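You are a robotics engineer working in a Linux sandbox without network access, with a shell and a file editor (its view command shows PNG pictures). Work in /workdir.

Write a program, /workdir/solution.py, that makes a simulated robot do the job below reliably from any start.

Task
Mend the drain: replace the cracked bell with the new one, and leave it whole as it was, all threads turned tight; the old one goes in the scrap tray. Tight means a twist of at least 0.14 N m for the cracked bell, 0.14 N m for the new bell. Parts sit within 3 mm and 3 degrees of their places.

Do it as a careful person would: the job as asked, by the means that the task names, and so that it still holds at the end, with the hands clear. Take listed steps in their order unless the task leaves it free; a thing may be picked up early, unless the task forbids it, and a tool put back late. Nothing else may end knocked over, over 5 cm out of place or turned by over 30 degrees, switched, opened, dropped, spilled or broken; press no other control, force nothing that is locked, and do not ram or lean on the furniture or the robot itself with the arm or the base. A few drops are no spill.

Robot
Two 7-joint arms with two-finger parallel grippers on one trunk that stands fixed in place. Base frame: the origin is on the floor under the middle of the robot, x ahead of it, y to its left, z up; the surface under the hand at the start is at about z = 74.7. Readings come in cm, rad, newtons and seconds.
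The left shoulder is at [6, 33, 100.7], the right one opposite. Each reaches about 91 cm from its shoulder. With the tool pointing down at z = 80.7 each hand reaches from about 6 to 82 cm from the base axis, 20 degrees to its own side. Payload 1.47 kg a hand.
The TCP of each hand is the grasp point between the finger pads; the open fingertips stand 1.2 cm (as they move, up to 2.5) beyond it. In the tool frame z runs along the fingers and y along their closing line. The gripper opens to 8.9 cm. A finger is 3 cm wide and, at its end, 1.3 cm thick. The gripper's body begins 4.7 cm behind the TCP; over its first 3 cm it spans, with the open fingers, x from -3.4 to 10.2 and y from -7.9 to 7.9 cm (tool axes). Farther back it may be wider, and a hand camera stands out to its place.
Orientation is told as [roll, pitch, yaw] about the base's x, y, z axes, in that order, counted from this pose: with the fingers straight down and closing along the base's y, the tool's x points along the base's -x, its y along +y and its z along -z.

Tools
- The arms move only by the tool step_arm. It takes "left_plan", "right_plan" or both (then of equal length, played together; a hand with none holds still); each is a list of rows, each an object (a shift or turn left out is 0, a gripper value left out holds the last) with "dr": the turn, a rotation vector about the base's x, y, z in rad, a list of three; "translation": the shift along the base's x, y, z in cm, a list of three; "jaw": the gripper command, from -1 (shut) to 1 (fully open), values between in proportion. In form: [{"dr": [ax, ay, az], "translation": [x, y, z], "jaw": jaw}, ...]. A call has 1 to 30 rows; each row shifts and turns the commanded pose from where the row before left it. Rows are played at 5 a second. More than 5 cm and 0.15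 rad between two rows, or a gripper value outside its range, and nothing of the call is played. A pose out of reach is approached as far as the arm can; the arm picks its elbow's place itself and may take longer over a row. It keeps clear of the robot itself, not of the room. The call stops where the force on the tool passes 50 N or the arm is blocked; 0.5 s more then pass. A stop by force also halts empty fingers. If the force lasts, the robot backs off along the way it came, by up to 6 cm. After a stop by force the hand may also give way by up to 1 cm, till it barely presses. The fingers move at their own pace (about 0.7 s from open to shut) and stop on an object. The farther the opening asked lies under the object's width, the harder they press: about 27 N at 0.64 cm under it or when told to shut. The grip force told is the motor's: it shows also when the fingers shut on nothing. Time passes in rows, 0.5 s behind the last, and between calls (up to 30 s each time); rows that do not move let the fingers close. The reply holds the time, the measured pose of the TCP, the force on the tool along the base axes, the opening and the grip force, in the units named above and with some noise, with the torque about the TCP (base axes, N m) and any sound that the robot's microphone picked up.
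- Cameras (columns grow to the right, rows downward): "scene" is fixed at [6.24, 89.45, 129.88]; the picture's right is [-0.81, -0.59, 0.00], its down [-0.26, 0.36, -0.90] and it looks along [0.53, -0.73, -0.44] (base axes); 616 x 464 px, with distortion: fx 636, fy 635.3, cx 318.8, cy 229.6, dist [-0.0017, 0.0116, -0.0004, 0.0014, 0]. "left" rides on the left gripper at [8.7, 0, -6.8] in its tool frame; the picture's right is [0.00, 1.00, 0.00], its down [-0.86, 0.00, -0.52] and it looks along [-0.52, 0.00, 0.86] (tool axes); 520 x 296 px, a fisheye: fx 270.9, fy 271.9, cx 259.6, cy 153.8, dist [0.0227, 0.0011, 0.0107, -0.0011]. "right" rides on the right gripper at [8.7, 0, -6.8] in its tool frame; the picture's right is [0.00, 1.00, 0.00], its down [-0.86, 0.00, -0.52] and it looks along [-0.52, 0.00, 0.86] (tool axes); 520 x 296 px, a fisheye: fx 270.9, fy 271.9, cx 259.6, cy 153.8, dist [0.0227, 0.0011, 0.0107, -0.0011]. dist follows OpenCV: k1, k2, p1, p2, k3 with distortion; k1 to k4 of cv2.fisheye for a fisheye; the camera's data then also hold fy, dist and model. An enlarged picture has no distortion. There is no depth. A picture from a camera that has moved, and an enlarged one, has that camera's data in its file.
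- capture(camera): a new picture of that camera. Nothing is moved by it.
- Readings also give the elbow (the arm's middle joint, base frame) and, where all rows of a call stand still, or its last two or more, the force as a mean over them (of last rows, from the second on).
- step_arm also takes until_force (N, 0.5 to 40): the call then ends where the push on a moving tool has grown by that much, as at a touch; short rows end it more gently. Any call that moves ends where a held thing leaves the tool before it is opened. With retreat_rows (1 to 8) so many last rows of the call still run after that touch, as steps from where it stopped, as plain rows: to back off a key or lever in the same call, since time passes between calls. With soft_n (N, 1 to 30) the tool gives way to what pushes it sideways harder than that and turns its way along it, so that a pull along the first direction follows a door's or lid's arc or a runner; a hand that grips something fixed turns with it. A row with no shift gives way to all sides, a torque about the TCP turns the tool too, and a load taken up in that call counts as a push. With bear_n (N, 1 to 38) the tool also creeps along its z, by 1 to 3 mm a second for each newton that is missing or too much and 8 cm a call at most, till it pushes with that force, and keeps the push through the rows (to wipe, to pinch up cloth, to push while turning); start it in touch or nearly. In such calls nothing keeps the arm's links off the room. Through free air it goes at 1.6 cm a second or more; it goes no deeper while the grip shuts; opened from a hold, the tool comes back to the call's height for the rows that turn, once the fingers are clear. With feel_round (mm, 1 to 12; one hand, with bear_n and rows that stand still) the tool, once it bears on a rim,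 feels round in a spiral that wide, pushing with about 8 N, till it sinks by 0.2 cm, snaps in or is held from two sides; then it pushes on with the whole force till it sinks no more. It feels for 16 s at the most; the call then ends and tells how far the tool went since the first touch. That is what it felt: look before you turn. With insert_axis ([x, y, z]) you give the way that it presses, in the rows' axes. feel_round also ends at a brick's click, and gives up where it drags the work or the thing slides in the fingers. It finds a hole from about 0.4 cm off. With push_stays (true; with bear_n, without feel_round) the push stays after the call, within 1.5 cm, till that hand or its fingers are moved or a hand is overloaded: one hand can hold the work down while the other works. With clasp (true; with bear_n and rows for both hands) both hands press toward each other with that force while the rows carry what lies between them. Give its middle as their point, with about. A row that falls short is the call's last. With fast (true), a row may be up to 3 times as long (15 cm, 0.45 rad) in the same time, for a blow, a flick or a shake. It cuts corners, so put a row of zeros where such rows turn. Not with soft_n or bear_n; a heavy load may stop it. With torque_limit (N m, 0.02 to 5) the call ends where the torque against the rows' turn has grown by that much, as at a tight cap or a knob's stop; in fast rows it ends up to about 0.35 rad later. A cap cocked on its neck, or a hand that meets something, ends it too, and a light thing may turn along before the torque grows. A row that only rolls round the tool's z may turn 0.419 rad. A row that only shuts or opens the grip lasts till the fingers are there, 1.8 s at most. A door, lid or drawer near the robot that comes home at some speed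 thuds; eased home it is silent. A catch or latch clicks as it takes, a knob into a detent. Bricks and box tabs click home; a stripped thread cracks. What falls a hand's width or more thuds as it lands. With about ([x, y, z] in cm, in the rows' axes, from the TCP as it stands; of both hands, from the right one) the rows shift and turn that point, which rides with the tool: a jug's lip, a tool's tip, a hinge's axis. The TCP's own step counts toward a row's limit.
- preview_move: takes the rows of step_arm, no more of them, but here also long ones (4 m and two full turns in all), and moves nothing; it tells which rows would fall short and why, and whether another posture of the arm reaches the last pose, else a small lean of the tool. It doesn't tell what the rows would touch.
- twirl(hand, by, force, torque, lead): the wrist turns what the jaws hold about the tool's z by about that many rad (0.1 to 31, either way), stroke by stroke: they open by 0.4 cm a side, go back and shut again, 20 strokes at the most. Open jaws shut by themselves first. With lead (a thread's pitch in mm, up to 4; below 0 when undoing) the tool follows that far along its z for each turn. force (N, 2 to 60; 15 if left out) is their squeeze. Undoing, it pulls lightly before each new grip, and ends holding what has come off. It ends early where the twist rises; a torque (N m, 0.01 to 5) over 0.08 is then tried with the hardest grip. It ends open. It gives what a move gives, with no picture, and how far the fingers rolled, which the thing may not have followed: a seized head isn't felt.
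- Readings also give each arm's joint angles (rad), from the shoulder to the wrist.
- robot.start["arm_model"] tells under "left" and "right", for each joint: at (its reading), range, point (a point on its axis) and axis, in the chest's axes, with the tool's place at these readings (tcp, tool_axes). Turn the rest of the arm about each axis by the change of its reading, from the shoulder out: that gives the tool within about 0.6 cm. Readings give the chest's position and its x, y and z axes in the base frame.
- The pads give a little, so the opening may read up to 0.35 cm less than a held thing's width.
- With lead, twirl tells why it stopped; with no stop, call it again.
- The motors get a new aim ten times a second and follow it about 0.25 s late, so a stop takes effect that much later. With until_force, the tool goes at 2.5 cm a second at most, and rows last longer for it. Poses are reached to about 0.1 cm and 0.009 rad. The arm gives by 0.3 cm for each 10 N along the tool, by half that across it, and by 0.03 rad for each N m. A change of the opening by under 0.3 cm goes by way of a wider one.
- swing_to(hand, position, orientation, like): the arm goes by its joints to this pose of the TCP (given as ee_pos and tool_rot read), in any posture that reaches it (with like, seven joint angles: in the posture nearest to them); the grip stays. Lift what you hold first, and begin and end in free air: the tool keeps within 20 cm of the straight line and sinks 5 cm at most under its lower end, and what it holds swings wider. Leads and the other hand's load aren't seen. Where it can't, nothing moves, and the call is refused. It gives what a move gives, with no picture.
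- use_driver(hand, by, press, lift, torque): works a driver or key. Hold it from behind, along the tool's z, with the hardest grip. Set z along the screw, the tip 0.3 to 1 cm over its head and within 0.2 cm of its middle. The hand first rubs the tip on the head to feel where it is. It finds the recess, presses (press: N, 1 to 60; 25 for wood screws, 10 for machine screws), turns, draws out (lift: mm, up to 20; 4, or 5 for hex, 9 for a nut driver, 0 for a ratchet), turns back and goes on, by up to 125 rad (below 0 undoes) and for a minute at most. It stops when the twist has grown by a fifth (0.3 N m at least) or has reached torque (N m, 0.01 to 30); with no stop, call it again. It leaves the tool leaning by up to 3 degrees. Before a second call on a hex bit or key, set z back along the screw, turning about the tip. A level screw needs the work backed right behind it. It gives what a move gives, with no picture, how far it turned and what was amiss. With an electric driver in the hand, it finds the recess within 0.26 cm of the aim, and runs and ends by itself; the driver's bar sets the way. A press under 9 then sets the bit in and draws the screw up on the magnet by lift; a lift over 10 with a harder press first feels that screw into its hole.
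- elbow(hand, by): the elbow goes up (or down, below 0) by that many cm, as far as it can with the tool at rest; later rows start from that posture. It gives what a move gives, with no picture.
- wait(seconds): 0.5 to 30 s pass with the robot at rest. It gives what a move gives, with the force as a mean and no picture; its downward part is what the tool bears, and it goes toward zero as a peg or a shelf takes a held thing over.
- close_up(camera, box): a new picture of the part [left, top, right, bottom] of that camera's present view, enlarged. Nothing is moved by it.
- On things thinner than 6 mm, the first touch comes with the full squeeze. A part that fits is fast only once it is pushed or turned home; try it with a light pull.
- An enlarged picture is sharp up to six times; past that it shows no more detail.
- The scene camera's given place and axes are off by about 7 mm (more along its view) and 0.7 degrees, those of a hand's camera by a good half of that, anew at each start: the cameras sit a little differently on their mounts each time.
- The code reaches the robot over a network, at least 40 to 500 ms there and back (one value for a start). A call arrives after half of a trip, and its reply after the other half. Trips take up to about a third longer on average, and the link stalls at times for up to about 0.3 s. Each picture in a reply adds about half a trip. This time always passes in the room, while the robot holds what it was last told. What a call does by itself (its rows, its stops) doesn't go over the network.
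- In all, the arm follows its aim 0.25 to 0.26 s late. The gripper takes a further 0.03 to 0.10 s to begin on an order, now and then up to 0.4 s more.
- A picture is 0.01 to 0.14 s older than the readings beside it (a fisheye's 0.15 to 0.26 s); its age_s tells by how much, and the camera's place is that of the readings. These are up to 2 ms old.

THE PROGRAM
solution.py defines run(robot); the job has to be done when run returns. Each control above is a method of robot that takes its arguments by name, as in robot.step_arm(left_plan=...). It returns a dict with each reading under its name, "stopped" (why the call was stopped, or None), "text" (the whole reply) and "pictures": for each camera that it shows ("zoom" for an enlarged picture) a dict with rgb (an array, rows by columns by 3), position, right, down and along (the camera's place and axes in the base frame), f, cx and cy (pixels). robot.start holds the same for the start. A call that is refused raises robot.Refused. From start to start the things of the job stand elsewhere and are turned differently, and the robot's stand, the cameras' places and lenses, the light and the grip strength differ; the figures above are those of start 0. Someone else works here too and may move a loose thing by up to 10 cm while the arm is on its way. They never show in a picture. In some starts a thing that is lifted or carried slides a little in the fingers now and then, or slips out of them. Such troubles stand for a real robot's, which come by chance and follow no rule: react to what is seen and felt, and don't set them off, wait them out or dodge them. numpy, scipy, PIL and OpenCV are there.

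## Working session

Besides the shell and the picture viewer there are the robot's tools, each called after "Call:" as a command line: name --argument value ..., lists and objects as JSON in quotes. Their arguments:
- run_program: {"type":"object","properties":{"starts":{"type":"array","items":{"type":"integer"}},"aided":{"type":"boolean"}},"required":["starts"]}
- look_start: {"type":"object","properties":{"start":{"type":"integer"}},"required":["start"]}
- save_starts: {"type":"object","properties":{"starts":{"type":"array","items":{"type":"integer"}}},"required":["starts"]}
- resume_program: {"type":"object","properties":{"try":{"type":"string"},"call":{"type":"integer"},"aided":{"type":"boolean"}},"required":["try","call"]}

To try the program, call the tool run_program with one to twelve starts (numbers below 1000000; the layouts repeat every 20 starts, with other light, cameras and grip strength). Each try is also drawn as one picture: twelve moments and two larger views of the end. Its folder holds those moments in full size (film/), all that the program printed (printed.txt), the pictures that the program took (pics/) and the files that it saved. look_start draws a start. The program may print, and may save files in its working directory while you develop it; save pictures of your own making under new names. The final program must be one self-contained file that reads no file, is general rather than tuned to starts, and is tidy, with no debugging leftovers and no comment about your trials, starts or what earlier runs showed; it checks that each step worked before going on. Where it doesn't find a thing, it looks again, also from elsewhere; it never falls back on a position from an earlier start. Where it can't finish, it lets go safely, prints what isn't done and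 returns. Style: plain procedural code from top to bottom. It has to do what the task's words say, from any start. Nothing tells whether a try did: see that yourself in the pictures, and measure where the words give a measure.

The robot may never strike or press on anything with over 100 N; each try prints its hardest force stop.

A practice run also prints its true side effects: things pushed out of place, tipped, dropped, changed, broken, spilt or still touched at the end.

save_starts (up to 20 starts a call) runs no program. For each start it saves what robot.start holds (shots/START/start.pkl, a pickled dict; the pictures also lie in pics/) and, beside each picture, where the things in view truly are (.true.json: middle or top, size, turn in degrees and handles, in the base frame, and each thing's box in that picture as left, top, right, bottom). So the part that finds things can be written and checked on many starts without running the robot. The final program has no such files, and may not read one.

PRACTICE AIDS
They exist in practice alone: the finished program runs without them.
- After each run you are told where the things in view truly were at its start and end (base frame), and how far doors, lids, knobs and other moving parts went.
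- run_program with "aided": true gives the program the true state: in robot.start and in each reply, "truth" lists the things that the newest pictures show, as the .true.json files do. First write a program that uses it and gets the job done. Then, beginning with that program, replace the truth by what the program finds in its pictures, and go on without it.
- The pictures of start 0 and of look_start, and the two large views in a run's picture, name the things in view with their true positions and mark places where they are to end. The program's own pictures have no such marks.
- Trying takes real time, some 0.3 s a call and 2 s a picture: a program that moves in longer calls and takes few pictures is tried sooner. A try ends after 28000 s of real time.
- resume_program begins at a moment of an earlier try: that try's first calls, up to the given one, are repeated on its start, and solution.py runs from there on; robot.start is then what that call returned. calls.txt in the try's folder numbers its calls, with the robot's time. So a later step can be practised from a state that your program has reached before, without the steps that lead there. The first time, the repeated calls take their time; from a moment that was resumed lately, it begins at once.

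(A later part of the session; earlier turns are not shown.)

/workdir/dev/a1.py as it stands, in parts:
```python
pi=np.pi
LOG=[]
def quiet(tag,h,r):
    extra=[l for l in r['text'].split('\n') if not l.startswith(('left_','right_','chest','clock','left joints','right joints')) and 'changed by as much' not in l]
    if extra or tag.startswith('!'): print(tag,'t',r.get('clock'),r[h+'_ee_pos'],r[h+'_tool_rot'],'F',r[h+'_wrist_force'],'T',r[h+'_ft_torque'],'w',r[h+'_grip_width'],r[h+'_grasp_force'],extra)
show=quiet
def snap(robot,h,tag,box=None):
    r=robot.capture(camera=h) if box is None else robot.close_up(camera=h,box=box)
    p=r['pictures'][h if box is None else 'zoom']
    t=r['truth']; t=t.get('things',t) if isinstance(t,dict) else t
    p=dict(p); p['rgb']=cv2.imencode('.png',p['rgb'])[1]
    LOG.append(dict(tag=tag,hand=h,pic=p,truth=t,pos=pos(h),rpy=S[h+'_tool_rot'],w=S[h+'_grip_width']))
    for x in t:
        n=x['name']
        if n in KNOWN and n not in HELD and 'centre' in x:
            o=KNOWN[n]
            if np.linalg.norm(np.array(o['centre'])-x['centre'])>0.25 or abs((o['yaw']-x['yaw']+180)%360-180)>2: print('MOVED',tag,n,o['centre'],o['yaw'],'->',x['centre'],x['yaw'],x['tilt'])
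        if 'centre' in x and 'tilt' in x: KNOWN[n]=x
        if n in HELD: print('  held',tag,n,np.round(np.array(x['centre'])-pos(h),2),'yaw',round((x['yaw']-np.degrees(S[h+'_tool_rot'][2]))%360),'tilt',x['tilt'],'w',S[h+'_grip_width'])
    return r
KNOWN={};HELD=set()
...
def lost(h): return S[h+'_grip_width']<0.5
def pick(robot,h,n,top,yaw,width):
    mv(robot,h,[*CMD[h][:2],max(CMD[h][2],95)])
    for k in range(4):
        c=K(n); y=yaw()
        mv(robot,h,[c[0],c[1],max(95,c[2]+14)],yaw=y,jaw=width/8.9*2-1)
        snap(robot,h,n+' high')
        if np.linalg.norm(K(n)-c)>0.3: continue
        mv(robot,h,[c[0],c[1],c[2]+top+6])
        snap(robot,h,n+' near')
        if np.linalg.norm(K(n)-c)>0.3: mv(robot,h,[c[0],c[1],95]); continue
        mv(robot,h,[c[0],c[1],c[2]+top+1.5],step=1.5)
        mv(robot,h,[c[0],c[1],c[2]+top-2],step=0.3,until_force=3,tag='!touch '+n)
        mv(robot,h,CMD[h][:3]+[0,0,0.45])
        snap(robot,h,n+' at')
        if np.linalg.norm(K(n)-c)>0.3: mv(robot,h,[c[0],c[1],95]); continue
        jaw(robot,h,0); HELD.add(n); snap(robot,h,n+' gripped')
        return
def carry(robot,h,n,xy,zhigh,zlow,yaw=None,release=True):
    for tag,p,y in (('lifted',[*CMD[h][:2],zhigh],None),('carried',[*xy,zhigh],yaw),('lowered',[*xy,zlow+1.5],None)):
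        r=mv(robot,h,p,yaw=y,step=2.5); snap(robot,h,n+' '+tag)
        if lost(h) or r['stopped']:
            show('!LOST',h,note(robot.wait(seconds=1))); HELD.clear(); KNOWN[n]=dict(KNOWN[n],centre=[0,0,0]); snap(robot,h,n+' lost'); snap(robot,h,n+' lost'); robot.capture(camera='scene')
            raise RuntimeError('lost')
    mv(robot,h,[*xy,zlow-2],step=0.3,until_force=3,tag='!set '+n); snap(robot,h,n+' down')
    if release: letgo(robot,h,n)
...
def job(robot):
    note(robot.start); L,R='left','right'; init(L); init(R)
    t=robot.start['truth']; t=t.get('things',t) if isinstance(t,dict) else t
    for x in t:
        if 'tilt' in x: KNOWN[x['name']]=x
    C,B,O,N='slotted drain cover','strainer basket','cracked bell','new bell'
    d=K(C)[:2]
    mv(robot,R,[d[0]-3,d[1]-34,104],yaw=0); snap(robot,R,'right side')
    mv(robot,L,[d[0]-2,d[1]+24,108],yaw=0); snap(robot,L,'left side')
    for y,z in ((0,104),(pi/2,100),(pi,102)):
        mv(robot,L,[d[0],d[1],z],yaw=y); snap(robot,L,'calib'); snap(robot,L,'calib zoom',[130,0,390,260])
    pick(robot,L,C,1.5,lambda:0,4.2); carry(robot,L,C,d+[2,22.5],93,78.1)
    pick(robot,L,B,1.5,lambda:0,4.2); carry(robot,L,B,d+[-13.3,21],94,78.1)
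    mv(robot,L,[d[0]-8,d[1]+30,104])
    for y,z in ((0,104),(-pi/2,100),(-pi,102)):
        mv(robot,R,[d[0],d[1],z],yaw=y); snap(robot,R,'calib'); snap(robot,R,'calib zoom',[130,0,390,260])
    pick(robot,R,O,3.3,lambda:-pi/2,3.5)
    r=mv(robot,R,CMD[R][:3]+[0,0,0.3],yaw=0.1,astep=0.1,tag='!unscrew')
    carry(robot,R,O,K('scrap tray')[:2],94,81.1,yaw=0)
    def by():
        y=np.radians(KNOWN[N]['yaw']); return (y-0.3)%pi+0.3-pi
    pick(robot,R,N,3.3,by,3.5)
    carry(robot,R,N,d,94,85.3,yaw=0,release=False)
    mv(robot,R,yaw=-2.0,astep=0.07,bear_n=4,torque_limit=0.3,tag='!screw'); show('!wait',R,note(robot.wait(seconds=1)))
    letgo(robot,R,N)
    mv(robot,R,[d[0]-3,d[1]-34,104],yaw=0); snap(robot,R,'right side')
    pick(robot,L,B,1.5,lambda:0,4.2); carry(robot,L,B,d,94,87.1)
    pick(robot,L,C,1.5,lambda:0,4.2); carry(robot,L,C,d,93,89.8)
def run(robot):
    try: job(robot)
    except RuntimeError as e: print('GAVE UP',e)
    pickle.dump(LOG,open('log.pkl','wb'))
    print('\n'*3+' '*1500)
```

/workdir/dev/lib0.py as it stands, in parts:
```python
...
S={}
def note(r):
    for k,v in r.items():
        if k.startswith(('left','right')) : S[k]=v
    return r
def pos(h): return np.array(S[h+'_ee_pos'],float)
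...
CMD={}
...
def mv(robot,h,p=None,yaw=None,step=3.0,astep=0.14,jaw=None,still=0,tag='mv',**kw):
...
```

```bash
cd /workdir; for s in 1 2 3 4; do echo == $s; grep -v -e finial -e 'wooden plate' runs/008_start$s/printed.txt | sed 's/slotted drain //g; s/strainer //g; s/; the commanded pose is now the measured one//' | awk '/held/{k=$0; sub(/.*\[/,"",k); if(k==p) next; p=k} {print}' | grep -v -e '!touch' -e released -e ' gripped'| cut -c1-150 | sed -E 's/(held [a-z]+( bell)? [a-z]+) [a-z]+( bell)?/\1/' | if [ $s = 4 ]; then grep -v held; else cat; fi; done
```

```text
== 1
  held cover lifted [ 0.04  0.01 -2.03] yaw 270 tilt 0 w 2.41
  held cover carried [-0.06 -0.08 -2.08] yaw 270 tilt 0 w 2.41
  held cover lowered [-0.02  0.03 -1.99] yaw 270 tilt 0 w 2.41
!set cover[47.   32.5  77.89  0.  ] t 38.9 [47.07, 32.41, 77.89] [0.002, 0.0, -0.002] F [0.5, 0.7, 1.0] T [-0.06, -0.03, 0.0] w 2.41 27.8 []
  held cover down [ 0.03 -0.01 -1.99] yaw 270 tilt 0 w 2.41
  held basket lifted [-0.01 -0.07 -1.95] yaw 270 tilt 0 w 1.6
  held basket carried [-0.04  0.   -1.96] yaw 270 tilt 0 w 1.6
  held basket lowered [-0.01 -0.02 -1.9 ] yaw 270 tilt 0 w 1.6
!set basket[31.7  31.   77.95  0.  ] t 65.1 [31.7, 30.96, 77.95] [-0.002, 0.0, 0.002] F [0.6, -0.3, -0.3] T [-0.05, 0.0, 0.02] w 1.6 27.7 []
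  held basket down [ 0.    0.04 -1.95] yaw 270 tilt 0 w 1.6
!unscrew[45.   10.   85.41  0.1 ] t 99.1 [44.84, 10.03, 85.45] [-0.007, 0.007, 0.101] F [-6.5, -2.0, 2.0] T [-0.1, 0.21, -0.03] w 1.21 27.3 []
  held cracked bell lifted [ 0.23  0.05 -3.69] yaw 0 tilt 0 w 1.21
  held cracked bell carried [ 0.26 -0.07 -3.75] yaw 360 tilt 0 w 1.21
  held cracked bell lowered [ 0.11  0.04 -3.81] yaw 0 tilt 0 w 1.21
!set cracked bell[ 54.9  -13.2   81.24   0.  ] t 108.8 [54.97, -13.1, 81.24] [0.0, 0.002, 0.002] F [-0.2, 0.2, 0.6] T [-0.04, 0.01, 0.04] w 1.21 27.7 
  held cracked bell down [ 0.23  0.   -3.74] yaw 360 tilt 0 w 1.21
  held new bell lifted [-0.16 -0.1  -3.64] yaw 0 tilt 0 w 1.17
  held new bell carried [ 0.15  0.04 -3.66] yaw 360 tilt 0 w 1.17
  held new bell lowered [ 0.21  0.   -3.7 ] yaw 0 tilt 0 w 1.17
!set new bell[45.   10.   85.74  0.  ] t 137.6 [44.97, 10.16, 85.74] [-0.004, -0.002, 0.002] F [-0.7, -1.5, 0.4] T [-0.07, 0.1, 0.01] w 1.17 27.5 []
  held new bell down [ 0.23  0.04 -3.64] yaw 360 tilt 0 w 1.17
!screw[45.   10.   85.07 -1.99] t 144.4 [45.07, 10.19, 85.07] [-0.001, -0.003, -1.993] F [-2.8, -2.1, 2.4] T [-0.04, 0.08, 0.14] w 1.17 28.3 []
!wait t 146.1 [45.07, 10.19, 85.07] [-0.001, -0.003, -1.993] F [-2.0, -1.9, 2.6] T [-0.02, 0.07, 0.13] w 1.17 27.5 []
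  held basket lifted [ 0.13  0.04 -1.89] yaw 270 tilt 0 w 1.59
  held basket carried [ 0.06  0.   -1.9 ] yaw 270 tilt 0 w 1.59
  held basket lowered [ 0.03 -0.02 -1.95] yaw 270 tilt 0 w 1.59
!set basket[45.   10.   87.12  0.  ] t 176.3 [45.0, 9.88, 87.12] [-0.004, 0.0, 0.003] F [0.0, -0.4, 0.9] T [-0.04, -0.14, -0.02] w 1.59 27.3 []
  held basket down [ 0.1  -0.08 -1.92] yaw 270 tilt 0 w 1.59
  held cover lifted [-0.04  0.03 -1.98] yaw 270 tilt 0 w 2.4
  held cover carried [ 0.01 -0.05 -2.  ] yaw 270 tilt 0 w 2.4
  held cover lowered [-0.04  0.   -2.08] yaw 270 tilt 0 w 2.4
!set cover[45.   10.   90.52  0.  ] t 201.1 [45.02, 9.78, 90.52] [-0.002, 0.0, -0.002] F [-0.5, -0.4, -1.9] T [0.0, 0.01, 0.01] w 2.4 27.5 []
  held cover down [-0.02  0.02 -2.02] yaw 270 tilt 1 w 2.4



                                                                                                                                                      
== 2
  held cover lifted [-0.01 -0.05 -2.02] yaw 270 tilt 0 w 2.42
  held cover carried [ 0.    0.01 -2.02] yaw 270 tilt 0 w 2.42
  held cover lowered [-0.01  0.07 -2.  ] yaw 270 tilt 0 w 2.42
!set cover[47.   32.5  77.88  0.  ] t 47.1 [47.07, 32.29, 77.88] [-0.002, 0.0, -0.007] F [-0.5, -0.2, 0.4] T [0.05, -0.08, -0.03] w 2.42 22.6 []
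  held cover down [ 0.03  0.01 -1.98] yaw 270 tilt 0 w 2.42
  held basket lifted [ 0.03 -0.03 -1.99] yaw 270 tilt 0 w 1.61
  held basket carried [ 0.12 -0.02 -1.93] yaw 270 tilt 0 w 1.61
  held basket lowered [ 0.06  0.02 -2.  ] yaw 270 tilt 0 w 1.61
!set basket[31.7  31.   77.99  0.  ] t 78.7 [31.76, 30.9, 77.99] [-0.002, 0.0, 0.0] F [-0.5, -0.2, 0.1] T [-0.06, 0.02, 0.01] w 1.61 22.7 []
  held basket down [ 0.04  0.   -1.99] yaw 270 tilt 0 w 1.61
!unscrew[45.  10.  85.4  0.1] t 121.7 [45.05, 10.0, 85.44] [0.002, -0.002, 0.098] F [-0.8, 0.3, -0.8] T [-0.01, 0.01, 0.01] w 1.19 22.8 []
  held cracked bell lifted [ 0.   -0.07 -4.36] yaw 0 tilt 1 w 1.19
mv[5.33e+01 1.61e+00 9.40e+01 5.00e-02] t 127.2 [53.13, 1.45, 93.74] [0.002, 0.004, 0.051] F [1.0, -1.9, 0.1] T [0.15, 0.06, 0.0] w 0.0 18.5 ['stopped
  held cracked bell carried [-5.33  7.95 -9.84] yaw 329 tilt 140 w 0.0
!LOST t 129.8 [52.94, 1.73, 93.73] [0.002, 0.005, 0.054] F [0.7, -0.2, 0.5] T [0.01, -0.04, -0.01] w 0.0 18.5 []
MOVED cracked bell lost cracked bell [0, 0, 0] -28.0 -> [47.8, 9.4, 83.9] -28.0 140
GAVE UP lost



                                                                                                                                                      
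== 3
  held cover lifted [-0.03 -0.07 -2.04] yaw 270 tilt 0 w 2.38
  held cover carried [ 0.   -0.01 -2.05] yaw 271 tilt 0 w 2.38
  held cover lowered [-0.03  0.   -2.  ] yaw 270 tilt 0 w 2.38
!set cover[42.   32.5  77.96  0.  ] t 37.4 [42.02, 32.38, 77.96] [0.003, 0.0, 0.002] F [0.1, 0.1, -0.5] T [0.0, -0.02, 0.0] w 2.38 27.7 []
  held cover down [-0.02  0.02 -2.06] yaw 270 tilt 0 w 2.38
  held basket lifted [ 0.03 -0.03 -1.89] yaw 270 tilt 0 w 1.57
  held basket carried [ 0.   -0.01 -1.88] yaw 270 tilt 0 w 1.57
  held basket lowered [ 0.08  0.02 -1.87] yaw 270 tilt 0 w 1.57
!set basket[26.7  31.   77.92  0.  ] t 61.8 [26.67, 30.96, 77.92] [0.001, 0.0, -0.003] F [0.2, -0.7, 0.1] T [-0.01, -0.08, 0.0] w 1.57 28.0 []
  held basket down [ 0.03  0.04 -1.92] yaw 270 tilt 0 w 1.57
!unscrew[40.   10.   85.42  0.1 ] t 94.6 [40.07, 9.97, 85.42] [0.005, -0.01, 0.103] F [2.9, 1.4, -1.6] T [0.07, -0.14, 0.0] w 1.2 27.9 []
  held cracked bell lifted [-0.12  0.03 -3.58] yaw 0 tilt 0 w 1.2
  held cracked bell carried [-0.15 -0.05 -3.68] yaw 360 tilt 0 w 1.2
  held cracked bell lowered [-0.16  0.04 -3.62] yaw 360 tilt 0 w 1.2
!set cracked bell[ 47.9  -11.4   81.18   0.  ] t 103.7 [47.98, -11.49, 81.18] [0.0, -0.001, 0.002] F [0.5, 0.0, 0.1] T [-0.02, 0.0, -0.01] w 1.2 27.8 
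  held cracked bell down [-0.18 -0.01 -3.68] yaw 360 tilt 0 w 1.2
  held new bell lifted [ 0.06  0.07 -3.61] yaw 180 tilt 0 w 1.21
  held new bell carried [-0.06 -0.07 -3.62] yaw 180 tilt 0 w 1.21
  held new bell lowered [-0.06 -0.09 -3.73] yaw 180 tilt 0 w 1.21
!set new bell[40.   10.   85.44  0.  ] t 131.3 [40.0, 9.97, 85.44] [0.004, -0.002, 0.003] F [0.0, 1.7, -1.1] T [0.08, -0.08, -0.01] w 1.21 27.9 []
  held new bell down [ 0.    0.03 -3.54] yaw 180 tilt 0 w 1.21
!screw[40.   10.   85.03 -1.83] t 138.1 [39.97, 9.96, 85.03] [0.0, 0.0, -1.829] F [0.9, 1.8, 1.3] T [0.0, 0.0, 0.02] w 1.21 27.6 ['stopped in row 28 (
!wait t 139.8 [39.97, 9.96, 85.02] [0.0, 0.0, -1.829] F [0.0, 0.8, 0.2] T [0.0, 0.0, 0.02] w 1.21 28.0 []
  held basket lifted [ 0.09 -0.01 -1.94] yaw 270 tilt 0 w 1.59
  held basket carried [ 0.05  0.05 -1.91] yaw 270 tilt 0 w 1.59
  held basket lowered [ 0.1  -0.02 -1.9 ] yaw 270 tilt 0 w 1.59
!set basket[40.   10.   87.13  0.  ] t 167.0 [39.97, 9.79, 87.13] [0.0, 0.0, -0.004] F [-0.8, 0.7, 0.1] T [-0.05, 0.06, -0.05] w 1.59 27.7 []
  held basket down [ 0.13  0.01 -1.93] yaw 270 tilt 0 w 1.59
mv[42.   32.4  91.56  0.  ] t 184.1 [41.82, 32.22, 91.56] [0.0, -0.009, -0.007] F [0.3, 0.3, 1.4] T [0.05, -0.04, -0.02] w 0.0 17.5 ['stopped in row 7
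  held cover lifted [  0.18  -0.22 -15.66] yaw 270 tilt 0 w 0.0
!LOST t 186.1 [41.78, 32.22, 91.44] [0.0, -0.007, -0.007] F [-1.4, 0.1, -0.1] T [0.01, -0.01, 0.02] w 0.0 17.2 []
MOVED cover lost cover [0, 0, 0] -90.0 -> [42.0, 32.0, 75.9] -90.0 0
GAVE UP lost



                                                                                                                                                      
== 4
!set cover[42.  32.5 77.9  0. ] t 40.7 [42.0, 32.51, 77.9] [-0.002, 0.002, 0.0] F [-0.5, 0.2, 1.3] T [-0.02, -0.03, 0.0] w 2.41 28.2 []
!set basket[26.7  31.   77.91  0.  ] t 67.1 [26.67, 30.95, 77.91] [-0.002, 0.003, 0.0] F [-0.5, 0.2, -0.4] T [-0.06, 0.03, 0.0] w 1.6 27.9 []
!unscrew[40.   10.   85.41  0.1 ] t 102.5 [40.05, 9.97, 85.4] [0.004, -0.002, 0.098] F [0.9, 0.0, -1.0] T [-0.02, -0.01, -0.03] w 1.19 28.4 []
!set cracked bell[ 53.9  -13.4   81.15   0.  ] t 112.2 [53.91, -13.43, 81.15] [0.002, 0.0, -0.003] F [1.1, 0.4, 0.6] T [0.0, -0.04, -0.02] w 1.19 27.7
!set new bell[40.   10.   85.95  0.  ] t 137.9 [39.93, 9.97, 85.95] [0.002, -0.002, 0.002] F [0.1, 3.4, -0.8] T [0.02, -0.01, 0.01] w 1.21 27.7 []
!screw[40.   10.   85.64 -1.58] t 144.2 [39.98, 10.05, 85.64] [0.007, 0.002, -1.579] F [-0.1, 0.2, 1.3] T [0.06, -0.02, 0.1] w 1.21 27.9 ['stopped in 
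!wait t 145.9 [39.98, 10.05, 85.64] [0.007, 0.002, -1.578] F [0.0, -0.2, 0.4] T [0.0, -0.03, 0.11] w 1.21 27.7 []
!set basket[40.   10.   87.15  0.  ] t 175.1 [39.93, 9.84, 87.15] [-0.003, 0.003, 0.002] F [0.7, -0.3, 0.5] T [-0.08, -0.01, -0.02] w 1.6 27.8 []
MOVED cover near cover [42.0, 32.5, 75.9] -90.0 -> [36.0, 33.9, 75.9] -90.0 0
MOVED cover high cover [36.0, 33.9, 75.9] -90.0 -> [32.7, 34.6, 75.9] -90.0 0
!set cover[40.   10.   90.47  0.  ] t 207.0 [39.89, 9.84, 90.47] [0.0, 0.002, -0.002] F [-0.2, -0.2, 0.0] T [0.02, -0.02, 0.02] w 2.39 28.0 []



                                                                                                                                                      
```

```bash
cd /workdir/dev; python3 - <<'E'
s=open('a1.py').read()
s=s.replace("pi=np.pi\n","pi=np.pi\nimport builtins\nOUT=[]\ndef print(*a): OUT.append(' '.join(str(x) for x in a))\n",1)
s=s.replace("if n in KNOWN and n not in HELD and 'centre' in x:","if n in KNOWN and n not in HELD and 'centre' in x and 'finial' not in n and 'plate' not in n:")
s=s.replace("[0,0,0.45]","[0,0,0.25]")
s=s.replace("print('\\n'*3+' '*1500)","open('out.txt','w').write('\\n'.join(OUT))")
s=s.replace("""        r=mv(robot,h,p,yaw=y,step=2.5); snap(robot,h,n+' '+tag)
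""","""        a=CMD[h].copy(); p=np.array(p); m=int(np.ceil(np.linalg.norm(p-a[:3])/6))
        for i in range(1,m+1):
            r=mv(robot,h,a[:3]+(p-a[:3])*i/m,yaw=None if y is None else a[3]+(y-a[3])*i/m,step=2.0); snap(robot,h,n+' '+tag)
            if lost(h) or r['stopped']: break
""")
s=s.replace("'w',S[h+'_grip_width'])\n    return r","'w',S[h+'_grip_width'],'t',S.get('clock'),'z',pos(h)[2])\n    return r")
s=s.replace("        mv(robot,L,[d[0],d[1],z],yaw=y); snap(robot,L,'calib'); snap","        mv(robot,L,[d[0],d[1],z],yaw=y); snap(robot,L,'calib'); 0 and snap")
s=s.replace("        mv(robot,R,[d[0],d[1],z],yaw=y); snap(robot,R,'calib'); snap","        mv(robot,R,[d[0],d[1],z],yaw=y); snap(robot,R,'calib'); 0 and snap")
open('a2.py','w').write(s)
l=open('lib0.py').read().replace("k.startswith(('left','right'))","k.startswith(('left','right','clock'))")
open('lib0.py','w').write(l)
E
cat lib0.py a2.py > ../solution.py
cat > ev.py <<'E'
import sys,re,numpy as np
for f in sys.argv[1:]:
    print('==',f); prev=None;pn=None
    for l in open(f+'/out.txt'):
        l=l.rstrip().replace('slotted drain ','').replace('strainer ','')
        if 'held' in l[:8]:
            v=np.array(re.search(r'\[(.*)\]',l).group(1).split(),float); y=int(re.search(r'yaw (\d+)',l).group(1)); t=int(re.search(r'tilt (\d+)',l).group(1))
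            if 'gripped' in l: prev=(v,y,t); print('  grip',l.split()[1],l[l.index(' t '):]); continue
            if 'released' in l: continue
            if np.abs(v-prev[0]).max()>0.25 or abs((y-prev[1]+180)%360-180)>2 or abs(t-prev[2])>1: print(l[:130]); prev=(v,y,t)
        elif l.startswith(('MOVED','GAVE')): print(l[:150])
        elif 'left the tool' in l: print('  LEFT at',l[l.index(' t '):][:34])
E
```

```text
(no output)
```

Call:
run_program --starts '[2,3,5,6,7,8,9,10]' --aided true

```text
start 2: the program ran to its end; ended at 303 s after 232 calls; force stops 0; side effects: none; picture: runs/009_start2/film.png
truly, at the start (base frame, cm): strainer basket middle [45.0, 10.0, 85.2], turned -90.0 degrees; slotted drain cover middle [45.0, 10.0, 87.9], turned -90.0 degrees; new bell middle [41.0, -15.7, 77.1], turned 151.0 degrees; trap scrap top [63.6, -8.8, 75.1], turned -57.0 degrees; brass finial middle [41.0, -38.5, 75.7], turned 90.0 degrees; brass finial middle [47.5, -38.5, 75.7], turned 90.0 degrees; brass finial middle [34.5, -38.5, 75.7], turned 90.0 degrees; scrap tray middle [63.6, -8.8, 76.2], turned -57.0 degrees; brass finial middle [54.0, -38.5, 75.7], turned 90.0 degrees; round bean tin middle [40.0, 46.0, 75.8], turned -90.0 degrees; leaflet middle [70.4, 33.5, 88.0], turned -92.0 degrees; square wooden plate middle [38.5, -51.5, 76.6], turned -90.0 degrees; shelf rest middle [46.5, -51.5, 75.4], turned -90.0 degrees
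truly, at the end (base frame, cm): strainer basket middle [44.9, 9.9, 85.2], turned -90.0 degrees; slotted drain cover middle [45.0, 10.0, 87.9], turned -90.0 degrees; cracked bell middle [63.6, -8.8, 77.5], turned 0.0 degrees; trap scrap top [63.6, -8.8, 75.1], turned -57.0 degrees; brass finial middle [41.0, -38.5, 75.7], turned 90.0 degrees; brass finial middle [47.5, -38.5, 75.7], turned 90.0 degrees; brass finial middle [34.5, -38.5, 75.7], turned 90.0 degrees; brass finial middle [54.0, -38.5, 75.7], turned 90.0 degrees; scrap tray middle [63.6, -8.8, 76.2], turned -57.0 degrees; leaflet middle [70.4, 33.5, 88.0], turned -92.0 degrees; square wooden plate middle [38.5, -51.5, 76.6], turned -90.0 degrees; shelf rest middle [46.5, -51.5, 75.4], turned -90.0 degrees; square wooden plate middle [54.5, -51.5, 76.6], turned -90.0 degrees; round bean tin middle [40.0, 46.0, 75.8], turned -90.0 degrees
truly, parts that move: green gift box right inner wall turns from 90 (shut) to 0 (open) degrees: 0 at the start, 0 to 0 on the way, 0 at the end; green gift box right wall top turns from 90 (shut) to 0 (open) degrees: 0 at the start, 0 to 0 on the way, 0 at the end; green gift box right outer wall turns from 90 (shut) to 0 (open) degrees: -0 at the start, -0 to -0 on the way, -0 at the end; green gift box right back ear turns from 90 (shut) to 0 (open) degrees: 0 at the start, 0 to 0 on the way, 0 at the end; green gift box right front ear turns from 90 (shut) to 0 (open) degrees: -0 at the start, -0 to -0 on the way, -0 at the end; green gift box right lid wing turns from 90 (shut) to 0 (open) degrees: 0 at the start, 0 to 0 on the way, 0 at the end

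start 3: the program ran to its end; ended at 218 s after 212 calls; force stops 0; side effects: none; picture: runs/009_start3/film.png
truly, at the start (base frame, cm): strainer basket middle [40.0, 10.0, 85.2], turned -90.0 degrees; slotted drain cover middle [40.0, 10.0, 87.9], turned -90.0 degrees; new bell middle [29.9, -6.9, 77.1], turned 37.0 degrees; trap scrap top [47.9, -11.4, 75.1], turned -71.0 degrees; leaflet middle [61.0, 24.5, 88.0], turned -85.0 degrees; scrap tray middle [47.9, -11.4, 76.2], turned -71.0 degrees; brass finial middle [42.5, -38.5, 75.7], turned 90.0 degrees; brass finial middle [49.0, -38.5, 75.7], turned 90.0 degrees; brass finial middle [36.0, -38.5, 75.7], turned 90.0 degrees; brass finial middle [29.5, -38.5, 75.7], turned 90.0 degrees; round bean tin middle [35.0, 46.0, 75.8], turned -90.0 degrees; square wooden plate middle [49.5, -51.5, 76.6], turned -90.0 degrees; shelf rest middle [41.5, -51.5, 75.4], turned -90.0 degrees
truly, at the end (base frame, cm): strainer basket middle [40.1, 10.1, 85.2], turned -90.0 degrees; slotted drain cover middle [42.1, 32.7, 75.9], turned -90.0 degrees; cracked bell middle [48.0, -11.5, 77.5], turned 0.0 degrees; trap scrap top [47.9, -11.4, 75.1], turned -71.0 degrees; round bean tin middle [35.0, 46.0, 75.8], turned -90.0 degrees; leaflet middle [61.0, 24.5, 88.0], turned -85.0 degrees; green gift box right inner wall middle [37.0, 57.9, 74.8], turned to 0.0 degrees (shut 90.0, open 0.0); green gift box right wall top middle [37.0, 61.3, 74.8], turned to 0.0 degrees (shut 90.0, open 0.0); brass finial middle [36.0, -38.5, 75.7], turned 90.0 degrees; brass finial middle [42.5, -38.5, 75.7], turned 90.0 degrees; brass finial middle [29.5, -38.5, 75.7], turned 90.0 degrees; scrap tray middle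 [47.9, -11.4, 76.2], turned -71.0 degrees; green gift box right outer wall middle [37.0, 64.7, 74.8], turned to -0.0 degrees (shut 90.0, open 0.0); brass finial middle [49.0, -38.5, 75.7], turned 90.0 degrees; green gift box right back ear middle [45.6, 65.7, 74.8], turned to 0.0 degrees (shut 90.0, open 0.0); green gift box right lid wing middle [54.6, 66.4, 74.8], turned to 0.0 degrees (shut 90.0, open 0.0)
truly, parts that move: green gift box right inner wall turns from 90 (shut) to 0 (open) degrees: 0 at the start, 0 to 0 on the way, 0 at the end; green gift box right wall top turns from 90 (shut) to 0 (open) degrees: 0 at the start, 0 to 0 on the way, 0 at the end; green gift box right outer wall turns from 90 (shut) to 0 (open) degrees: -0 at the start, -0 to -0 on the way, -0 at the end; green gift box right back ear turns from 90 (shut) to 0 (open) degrees: 0 at the start, 0 to 0 on the way, 0 at the end; green gift box right front ear turns from 90 (shut) to 0 (open) degrees: -0 at the start, -0 to -0 on the way, -0 at the end; green gift box right lid wing turns from 90 (shut) to 0 (open) degrees: 0 at the start, 0 to 0 on the way, 0 at the end

start 5: the program ran to its end; ended at 49 s after 35 calls; force stops 0; side effects: none; picture: runs/009_start5/film.png
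truly, at the start (base frame, cm): strainer basket middle [40.0, 10.0, 85.2], turned -90.0 degrees; slotted drain cover middle [40.0, 10.0, 87.9], turned -90.0 degrees; new bell middle [29.0, -11.1, 77.1], turned -47.0 degrees; trap scrap top [48.7, -14.1, 75.1], turned -98.0 degrees; leaflet middle [62.7, 26.0, 88.0], turned -79.0 degrees; scrap tray middle [48.7, -14.1, 76.2], turned -98.0 degrees; round bean tin middle [35.0, 46.0, 75.8], turned -90.0 degrees; brass finial middle [36.0, -38.5, 75.7], turned 90.0 degrees
truly, at the end (base frame, cm): strainer basket middle [40.0, 10.0, 85.2], turned -90.0 degrees; slotted drain cover middle [40.1, 32.5, 75.9], turned -87.0 degrees; new bell middle [29.0, -11.1, 77.1], turned -47.0 degrees; trap scrap top [48.7, -14.1, 75.1], turned -98.0 degrees; leaflet middle [62.7, 26.0, 88.0], turned -79.0 degrees; round bean tin middle [35.0, 46.0, 75.8], turned -90.0 degrees; brass finial middle [36.0, -38.5, 75.7], turned 90.0 degrees; brass finial middle [42.5, -38.5, 75.7], turned 90.0 degrees; scrap tray middle [48.7, -14.1, 76.2], turned -98.0 degrees; brass finial middle [29.5, -38.5, 75.7], turned 90.0 degrees; brass finial middle [49.0, -38.5, 75.7], turned 90.0 degrees; green gift box right inner wall middle [37.0, 57.9, 74.8], turned to 0.0 degrees (shut 90.0, open 0.0); square wooden plate middle [33.5, -51.5, 76.6], turned -90.0 degrees; green gift box right wall top middle [37.0, 61.3, 74.8], turned to 0.0 degrees (shut 90.0, open 0.0); shelf rest middle [41.5, -51.5, 75.4], turned -90.0 degrees; square wooden plate middle [49.5, -51.5, 76.6], turned -90.0 degrees
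truly, parts that move: green gift box right inner wall turns from 90 (shut) to 0 (open) degrees: 0 at the start, 0 to 0 on the way, 0 at the end; green gift box right wall top turns from 90 (shut) to 0 (open) degrees: 0 at the start, 0 to 0 on the way, 0 at the end

start 6: the program ran to its end; ended at 263 s after 232 calls; force stops 0; side effects: none; picture: runs/009_start6/film.png
truly, at the start (base frame, cm): strainer basket middle [45.0, 5.0, 85.2], turned -90.0 degrees; slotted drain cover middle [45.0, 5.0, 87.9], turned -90.0 degrees; new bell middle [37.1, -17.8, 77.1], turned -153.0 degrees; trap scrap top [54.9, -18.8, 75.1], turned -71.0 degrees; leaflet middle [68.3, 20.3, 88.0], turned -87.0 degrees; round bean tin middle [40.0, 41.0, 75.8], turned -90.0 degrees; scrap tray middle [54.9, -18.8, 76.2], turned -71.0 degrees
truly, at the end (base frame, cm): strainer basket middle [45.2, 5.1, 85.2], turned -90.0 degrees; slotted drain cover middle [45.1, 4.9, 87.9], turned -90.0 degrees; cracked bell middle [54.8, -18.9, 77.5], turned 0.0 degrees; trap scrap top [54.9, -18.8, 75.1], turned -71.0 degrees; leaflet middle [68.3, 20.3, 88.0], turned -87.0 degrees; brass finial middle [41.0, -43.5, 75.7], turned 90.0 degrees; brass finial middle [47.5, -43.5, 75.7], turned 90.0 degrees; brass finial middle [34.5, -43.5, 75.7], turned 90.0 degrees; scrap tray middle [54.9, -18.8, 76.2], turned -71.0 degrees; brass finial middle [54.0, -43.5, 75.7], turned 90.0 degrees; square wooden plate middle [38.5, -56.5, 76.6], turned -90.0 degrees; shelf rest middle [46.5, -56.5, 75.4], turned -90.0 degrees; square wooden plate middle [54.5, -56.5, 76.6], turned -90.0 degrees; round bean tin middle [40.0, 41.0, 75.8], turned -90.0 degrees
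truly, parts that move: green gift box right inner wall turns from 90 (shut) to 0 (open) degrees: 0 at the start, 0 to 0 on the way, 0 at the end; green gift box right wall top turns from 90 (shut) to 0 (open) degrees: 0 at the start, 0 to 0 on the way, 0 at the end; green gift box right outer wall turns from 90 (shut) to 0 (open) degrees: -0 at the start, -0 to -0 on the way, -0 at the end; green gift box right back ear turns from 90 (shut) to 0 (open) degrees: 0 at the start, 0 to 0 on the way, 0 at the end; green gift box right front ear turns from 90 (shut) to 0 (open) degrees: -0 at the start, -0 to -0 on the way, -0 at the end; green gift box right lid wing turns from 90 (shut) to 0 (open) degrees: 0 at the start, 0 to 0 on the way, 0 at the end

start 7: the program ran to its end; ended at 207 s after 230 calls; force stops 0; side effects: none; picture: runs/009_start7/film.png
truly, at the start (base frame, cm): strainer basket middle [40.0, 10.0, 85.2], turned -90.0 degrees; slotted drain cover middle [40.0, 10.0, 87.9], turned -90.0 degrees; new bell middle [36.6, -10.3, 77.1], turned 121.0 degrees; trap scrap top [54.4, -11.9, 75.1], turned -72.0 degrees; scrap tray middle [54.4, -11.9, 76.2], turned -72.0 degrees; round bean tin middle [35.0, 46.0, 75.8], turned -90.0 degrees; leaflet middle [70.7, 23.2, 88.0], turned -106.0 degrees; brass finial middle [36.0, -38.5, 75.7], turned 90.0 degrees; brass finial middle [42.5, -38.5, 75.7], turned 90.0 degrees; brass finial middle [29.5, -38.5, 75.7], turned 90.0 degrees; brass finial middle [49.0, -38.5, 75.7], turned 90.0 degrees
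truly, at the end (base frame, cm): strainer basket middle [39.9, 10.3, 85.2], turned -90.0 degrees; slotted drain cover middle [40.1, 10.0, 87.9], turned -90.0 degrees; cracked bell middle [54.5, -12.0, 77.5], turned 0.0 degrees; trap scrap top [54.4, -11.9, 75.1], turned -72.0 degrees; brass finial middle [36.0, -38.5, 75.7], turned 90.0 degrees; brass finial middle [42.5, -38.5, 75.7], turned 90.0 degrees; brass finial middle [29.5, -38.5, 75.7], turned 90.0 degrees; scrap tray middle [54.4, -11.9, 76.2], turned -72.0 degrees; brass finial middle [49.0, -38.5, 75.7], turned 90.0 degrees; leaflet middle [70.7, 23.2, 88.0], turned -106.0 degrees; square wooden plate middle [33.5, -51.5, 76.6], turned -90.0 degrees; shelf rest middle [41.5, -51.5, 75.4], turned -90.0 degrees; square wooden plate middle [49.5, -51.5, 76.6], turned -90.0 degrees; round bean tin middle [35.0, 46.0, 75.8], turned -90.0 degrees
truly, parts that move: green gift box right inner wall turns from 90 (shut) to 0 (open) degrees: 0 at the start, 0 to 0 on the way, 0 at the end; green gift box right wall top turns from 90 (shut) to 0 (open) degrees: 0 at the start, 0 to 0 on the way, 0 at the end; green gift box right outer wall turns from 90 (shut) to 0 (open) degrees: -0 at the start, -0 to -0 on the way, -0 at the end; green gift box right back ear turns from 90 (shut) to 0 (open) degrees: 0 at the start, 0 to 0 on the way, 0 at the end; green gift box right front ear turns from 90 (shut) to 0 (open) degrees: -0 at the start, -0 to -0 on the way, -0 at the end; green gift box right lid wing turns from 90 (shut) to 0 (open) degrees: 0 at the start, 0 to 0 on the way, 0 at the end

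start 8: the program ran to its end; ended at 208 s after 232 calls; force stops 0; side effects: none; picture: runs/009_start8/film.png
truly, at the start (base frame, cm): strainer basket middle [45.0, 15.0, 85.2], turned -90.0 degrees; slotted drain cover middle [45.0, 15.0, 87.9], turned -90.0 degrees; new bell middle [35.8, -11.4, 77.1], turned -30.0 degrees; trap scrap top [54.7, -7.8, 75.1], turned -90.0 degrees; leaflet middle [72.0, 32.3, 88.0], turned -90.0 degrees; round bean tin middle [40.0, 51.0, 75.8], turned -90.0 degrees; scrap tray middle [54.7, -7.8, 76.2], turned -90.0 degrees; brass finial middle [34.5, -33.5, 75.7], turned 90.0 degrees; brass finial middle [41.0, -33.5, 75.7], turned 90.0 degrees; green gift box right inner wall middle [42.0, 62.9, 74.8], turned to 0.0 degrees (shut 90.0, open 0.0)
truly, at the end (base frame, cm): strainer basket middle [44.9, 15.1, 85.2], turned -90.0 degrees; slotted drain cover middle [45.1, 15.0, 87.9], turned -90.0 degrees; cracked bell middle [54.5, -7.9, 77.5], turned 0.0 degrees; trap scrap top [54.7, -7.8, 75.1], turned -90.0 degrees; brass finial middle [41.0, -33.5, 75.7], turned 90.0 degrees; brass finial middle [47.5, -33.5, 75.7], turned 90.0 degrees; brass finial middle [34.5, -33.5, 75.7], turned 90.0 degrees; scrap tray middle [54.7, -7.8, 76.2], turned -90.0 degrees; brass finial middle [54.0, -33.5, 75.7], turned 90.0 degrees; leaflet middle [72.0, 32.3, 88.0], turned -90.0 degrees; square wooden plate middle [38.5, -46.5, 76.6], turned -90.0 degrees; shelf rest middle [46.5, -46.5, 75.4], turned -90.0 degrees; square wooden plate middle [54.5, -46.5, 76.6], turned -90.0 degrees; round bean tin middle [40.0, 51.0, 75.8], turned -90.0 degrees
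truly, parts that move: green gift box right inner wall turns from 90 (shut) to 0 (open) degrees: 0 at the start, 0 to 0 on the way, 0 at the end; green gift box right wall top turns from 90 (shut) to 0 (open) degrees: 0 at the start, 0 to 0 on the way, 0 at the end; green gift box right outer wall turns from 90 (shut) to 0 (open) degrees: -0 at the start, -0 to -0 on the way, -0 at the end; green gift box right back ear turns from 90 (shut) to 0 (open) degrees: 0 at the start, 0 to 0 on the way, 0 at the end; green gift box right front ear turns from 90 (shut) to 0 (open) degrees: -0 at the start, -0 to -0 on the way, -0 at the end

start 9: the program ran to its end; ended at 246 s after 232 calls; force stops 0; side effects: none; picture: runs/009_start9/film.png
truly, at the start (base frame, cm): strainer basket middle [40.0, 10.0, 85.2], turned -90.0 degrees; slotted drain cover middle [40.0, 10.0, 87.9], turned -90.0 degrees; new bell middle [32.5, -14.3, 77.1], turned -155.0 degrees; trap scrap top [61.6, -10.5, 75.1], turned -109.0 degrees; leaflet middle [70.5, 31.0, 88.0], turned -107.0 degrees; round bean tin middle [35.0, 46.0, 75.8], turned -90.0 degrees; brass finial middle [36.0, -38.5, 75.7], turned 90.0 degrees; brass finial middle [29.5, -38.5, 75.7], turned 90.0 degrees; brass finial middle [42.5, -38.5, 75.7], turned 90.0 degrees
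truly, at the end (base frame, cm): strainer basket middle [40.1, 10.1, 85.2], turned -93.0 degrees; slotted drain cover middle [40.0, 10.0, 87.9], turned -90.0 degrees; cracked bell middle [61.4, -10.6, 77.5], turned 0.0 degrees; trap scrap top [61.6, -10.5, 75.1], turned -109.0 degrees; brass finial middle [36.0, -38.5, 75.7], turned 90.0 degrees; brass finial middle [42.5, -38.5, 75.7], turned 90.0 degrees; brass finial middle [29.5, -38.5, 75.7], turned 90.0 degrees; brass finial middle [49.0, -38.5, 75.7], turned 90.0 degrees; scrap tray middle [61.6, -10.5, 76.2], turned -109.0 degrees; square wooden plate middle [33.5, -51.5, 76.6], turned -90.0 degrees; leaflet middle [70.5, 31.0, 88.0], turned -107.0 degrees; shelf rest middle [41.5, -51.5, 75.4], turned -90.0 degrees; square wooden plate middle [49.5, -51.5, 76.6], turned -90.0 degrees; round bean tin middle [35.0, 46.0, 75.8], turned -90.0 degrees
truly, parts that move: green gift box right inner wall turns from 90 (shut) to 0 (open) degrees: 0 at the start, 0 to 0 on the way, 0 at the end; green gift box right wall top turns from 90 (shut) to 0 (open) degrees: 0 at the start, 0 to 0 on the way, 0 at the end; green gift box right outer wall turns from 90 (shut) to 0 (open) degrees: -0 at the start, -0 to -0 on the way, -0 at the end; green gift box right back ear turns from 90 (shut) to 0 (open) degrees: 0 at the start, 0 to 0 on the way, 0 at the end; green gift box right front ear turns from 90 (shut) to 0 (open) degrees: -0 at the start, -0 to -0 on the way, -0 at the end; green gift box right lid wing turns from 90 (shut) to 0 (open) degrees: 0 at the start, 0 to 0 on the way, 0 at the end

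start 10: the program ran to its end; ended at 219 s after 241 calls; force stops 0; side effects: none; picture: runs/009_start10/film.png
truly, at the start (base frame, cm): strainer basket middle [45.0, 15.0, 85.2], turned -90.0 degrees; slotted drain cover middle [45.0, 15.0, 87.9], turned -90.0 degrees; new bell middle [33.1, -6.0, 77.1], turned -135.0 degrees; trap scrap top [50.5, -8.9, 75.1], turned 3.0 degrees; scrap tray middle [50.5, -8.9, 76.2], turned 3.0 degrees; brass finial middle [41.0, -33.5, 75.7], turned 90.0 degrees; brass finial middle [34.5, -33.5, 75.7], turned 90.0 degrees; brass finial middle [47.5, -33.5, 75.7], turned 90.0 degrees; leaflet middle [69.5, 36.0, 88.0], turned -97.0 degrees; round bean tin middle [40.0, 51.0, 75.8], turned -90.0 degrees; brass finial middle [54.0, -33.5, 75.7], turned 90.0 degrees
truly, at the end (base frame, cm): strainer basket middle [45.0, 15.1, 85.2], turned -90.0 degrees; slotted drain cover middle [45.1, 15.0, 87.9], turned -89.0 degrees; cracked bell middle [50.4, -8.9, 77.5], turned 0.0 degrees; trap scrap top [50.5, -8.9, 75.1], turned 3.0 degrees; scrap tray middle [50.5, -8.9, 76.2], turned 3.0 degrees; brass finial middle [41.0, -33.5, 75.7], turned 90.0 degrees; brass finial middle [47.5, -33.5, 75.7], turned 90.0 degrees; brass finial middle [34.5, -33.5, 75.7], turned 90.0 degrees; brass finial middle [54.0, -33.5, 75.7], turned 90.0 degrees; leaflet middle [69.5, 36.0, 88.0], turned -97.0 degrees; square wooden plate middle [38.5, -46.5, 76.6], turned -90.0 degrees; shelf rest middle [46.5, -46.5, 75.4], turned -90.0 degrees; square wooden plate middle [54.5, -46.5, 76.6], turned -90.0 degrees; round bean tin middle [40.0, 51.0, 75.8], turned -90.0 degrees
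truly, parts that move: green gift box right inner wall turns from 90 (shut) to 0 (open) degrees: 0 at the start, 0 to 0 on the way, 0 at the end; green gift box right wall top turns from 90 (shut) to 0 (open) degrees: 0 at the start, 0 to 0 on the way, 0 at the end; green gift box right outer wall turns from 90 (shut) to 0 (open) degrees: -0 at the start, -0 to -0 on the way, -0 at the end; green gift box right back ear turns from 90 (shut) to 0 (open) degrees: 0 at the start, 0 to 0 on the way, 0 at the end; green gift box right front ear turns from 90 (shut) to 0 (open) degrees: -0 at the start, -0 to -0 on the way, -0 at the end; green gift box right lid wing turns from 90 (shut) to 0 (open) degrees: 0 at the start, 0 to 0 on the way, 0 at the end
```

```bash
cd /workdir; python3 dev/ev.py runs/009_start{2,3,5,6,7,8,9,10} | grep -v '  grip'; grep -h -e '!screw' -e '!wait' -e '!touch' runs/009_start*/out.txt | grep -v touch | cut -c1-135 | sed -E 's/^(![a-z]+).* t [0-9.]+/\1/'; for n in 'touch slotted' 'touch strainer' 'touch cracked' 'touch new'; do grep -h "$n" runs/009_start*/out.txt | sed -E 's/.* t [0-9.]+ \[[^,]*, [^,]*, ([0-9.]+)\].*/\1/' | tr '\n' ' '; echo; done
```

```text
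== runs/009_start2
  held cracked bell lowered cracked bell [-0.03 -0.06 -3.84] yaw 0 tilt 0 w 1.19 t 154.9 z 88.44
  held new bell carried new bell [-0.02 -0.06 -4.12] yaw 180 tilt 0 w 1.18 t 197.7 z 93.92
== runs/009_start3
  held cracked bell lowered cracked bell [-0.03 -0.06 -4.11] yaw 360 tilt 0 w 1.19 t 120.9 z 82.61
  held cover lifted cover [ 0.14  0.24 -6.81] yaw 270 tilt 0 w 0.01 t 215.5 z 82.71
MOVED cover lost cover [0, 0, 0] -90.0 -> [42.1, 32.7, 75.9] -90.0 0
GAVE UP lost
== runs/009_start5
  held cover carried cover [ -1.48   4.82 -16.74] yaw 278 tilt 1 w 1.76 t 42.4 z 93.14
  LEFT at  t 44.3 [41.67, 26.88, 93.05] [-0.
  held cover carried cover [ -1.57   5.62 -17.15] yaw 273 tilt 0 w 0.0 t 44.3 z 93.05
MOVED cover lost cover [0, 0, 0] -87.0 -> [40.1, 32.5, 75.9] -87.0 0
GAVE UP lost
== runs/009_start6
  held new bell lifted new bell [ 0.18  0.16 -3.84] yaw 360 tilt 0 w 1.2 t 160.1 z 85.14
  held new bell carried new bell [-0.2   0.07 -3.82] yaw 360 tilt 1 w 1.2 t 171.7 z 94.02
== runs/009_start7
== runs/009_start8
== runs/009_start9
MOVED cracked bell carried leaflet [70.5, 31.0, 88.0] -107.0 -> [70.9, -51.0, 88.0] -90.0 0
  held new bell carried new bell [ 0.    0.54 -3.53] yaw 0 tilt 0 w 1.19 t 155.8 z 93.93
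  held new bell carried new bell [-0.26  0.38 -3.46] yaw 0 tilt 0 w 1.19 t 157.7 z 93.96
MOVED new bell carried leaflet [70.9, -51.0, 88.0] -90.0 -> [70.5, 31.0, 88.0] -107.0 0
  held new bell carried new bell [-0.49  0.03 -3.51] yaw 360 tilt 0 w 1.19 t 161.4 z 94.01
  held basket carried basket [ 0.25 -0.04 -1.95] yaw 267 tilt 0 w 1.58 t 207.2 z 94.05
== runs/009_start10
MOVED cover near cover [47.0, 37.5, 75.9] -90.0 -> [48.0, 42.7, 75.9] -89.0 0
MOVED cover high cover [48.0, 42.7, 75.9] -89.0 -> [48.0, 43.2, 75.9] -89.0 0
!screw [45.0, 15.01, 84.95] [0.0, 0.0, -1.576] F [-0.1, -0.6, 0.3] T [0.04, 0.02, 0.12] w 1.22 28.0 ['
!wait [45.0, 15.01, 84.95] [0.0, 0.0, -1.576] F [1.0, 0.7, 0.1] T [0.03, -0.02, 0.1] w 1.22 27.6 []
!screw [45.02, 10.01, 85.51] [-0.005, -0.002, -1.583] F [0.6, 0.1, -0.5] T [0.0, 0.0, 0.14] w 1.18 23.
!wait [45.02, 10.01, 85.51] [-0.005, -0.002, -1.581] F [0.4, 0.7, -0.3] T [0.0, 0.0, 0.12] w 1.18 23.4 []
!screw [39.99, 9.96, 84.86] [0.002, 0.0, -1.574] F [-0.6, 0.9, 0.2] T [0.03, -0.03, 0.1] w 1.21 27.9 [
!wait [39.99, 9.96, 84.86] [0.002, 0.0, -1.574] F [0.5, 0.0, -1.1] T [0.02, 0.03, 0.12] w 1.21 27.6 []
!screw [44.95, 4.84, 85.26] [0.004, -0.002, -1.721] F [0.7, 0.2, 0.1] T [0.02, -0.02, 0.07] w 1.2 27.6
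!wait [44.96, 4.84, 85.26] [0.004, -0.002, -1.719] F [-0.5, -1.0, 0.1] T [0.02, 0.01, 0.09] w 1.2 27.9 []
!screw [40.0, 10.11, 84.86] [-0.002, 0.002, -1.578] F [-0.8, -0.8, -0.5] T [0.04, 0.0, 0.07] w 1.21 21
!wait [40.0, 10.11, 84.86] [-0.002, 0.002, -1.576] F [0.8, -0.4, -0.2] T [-0.01, 0.01, 0.1] w 1.21 21.2 []
!screw [44.98, 14.96, 84.92] [0.004, 0.0, -1.833] F [0.5, 0.4, 1.0] T [0.02, 0.0, 0.11] w 1.19 24.9 ['
!wait [44.98, 14.96, 84.92] [0.004, 0.0, -1.831] F [-0.4, 0.4, -0.1] T [-0.01, 0.03, 0.14] w 1.19 24.9 []
!screw [39.82, 9.58, 85.01] [0.0, -0.002, -2.002] F [-1.4, -4.1, 3.8] T [0.11, -0.07, 0.02] w 1.19 28.
!wait [39.82, 9.58, 85.01] [0.0, -0.002, -2.002] F [-0.7, -5.0, 1.9] T [0.12, -0.09, -0.01] w 1.19 28.1 []
89.49 77.49 89.48 77.5 89.5 77.48 89.49 89.48 77.48 89.49 77.49 89.48 77.48 89.47 77.5 
86.69 77.49 86.71 77.5 86.7 77.5 86.71 77.48 86.7 77.49 86.69 77.5 86.69 77.5 
84.64 84.65 84.66 84.65 84.66 84.65 84.66 
80.37 80.38 80.36 80.35 80.34 80.35 80.37 
```

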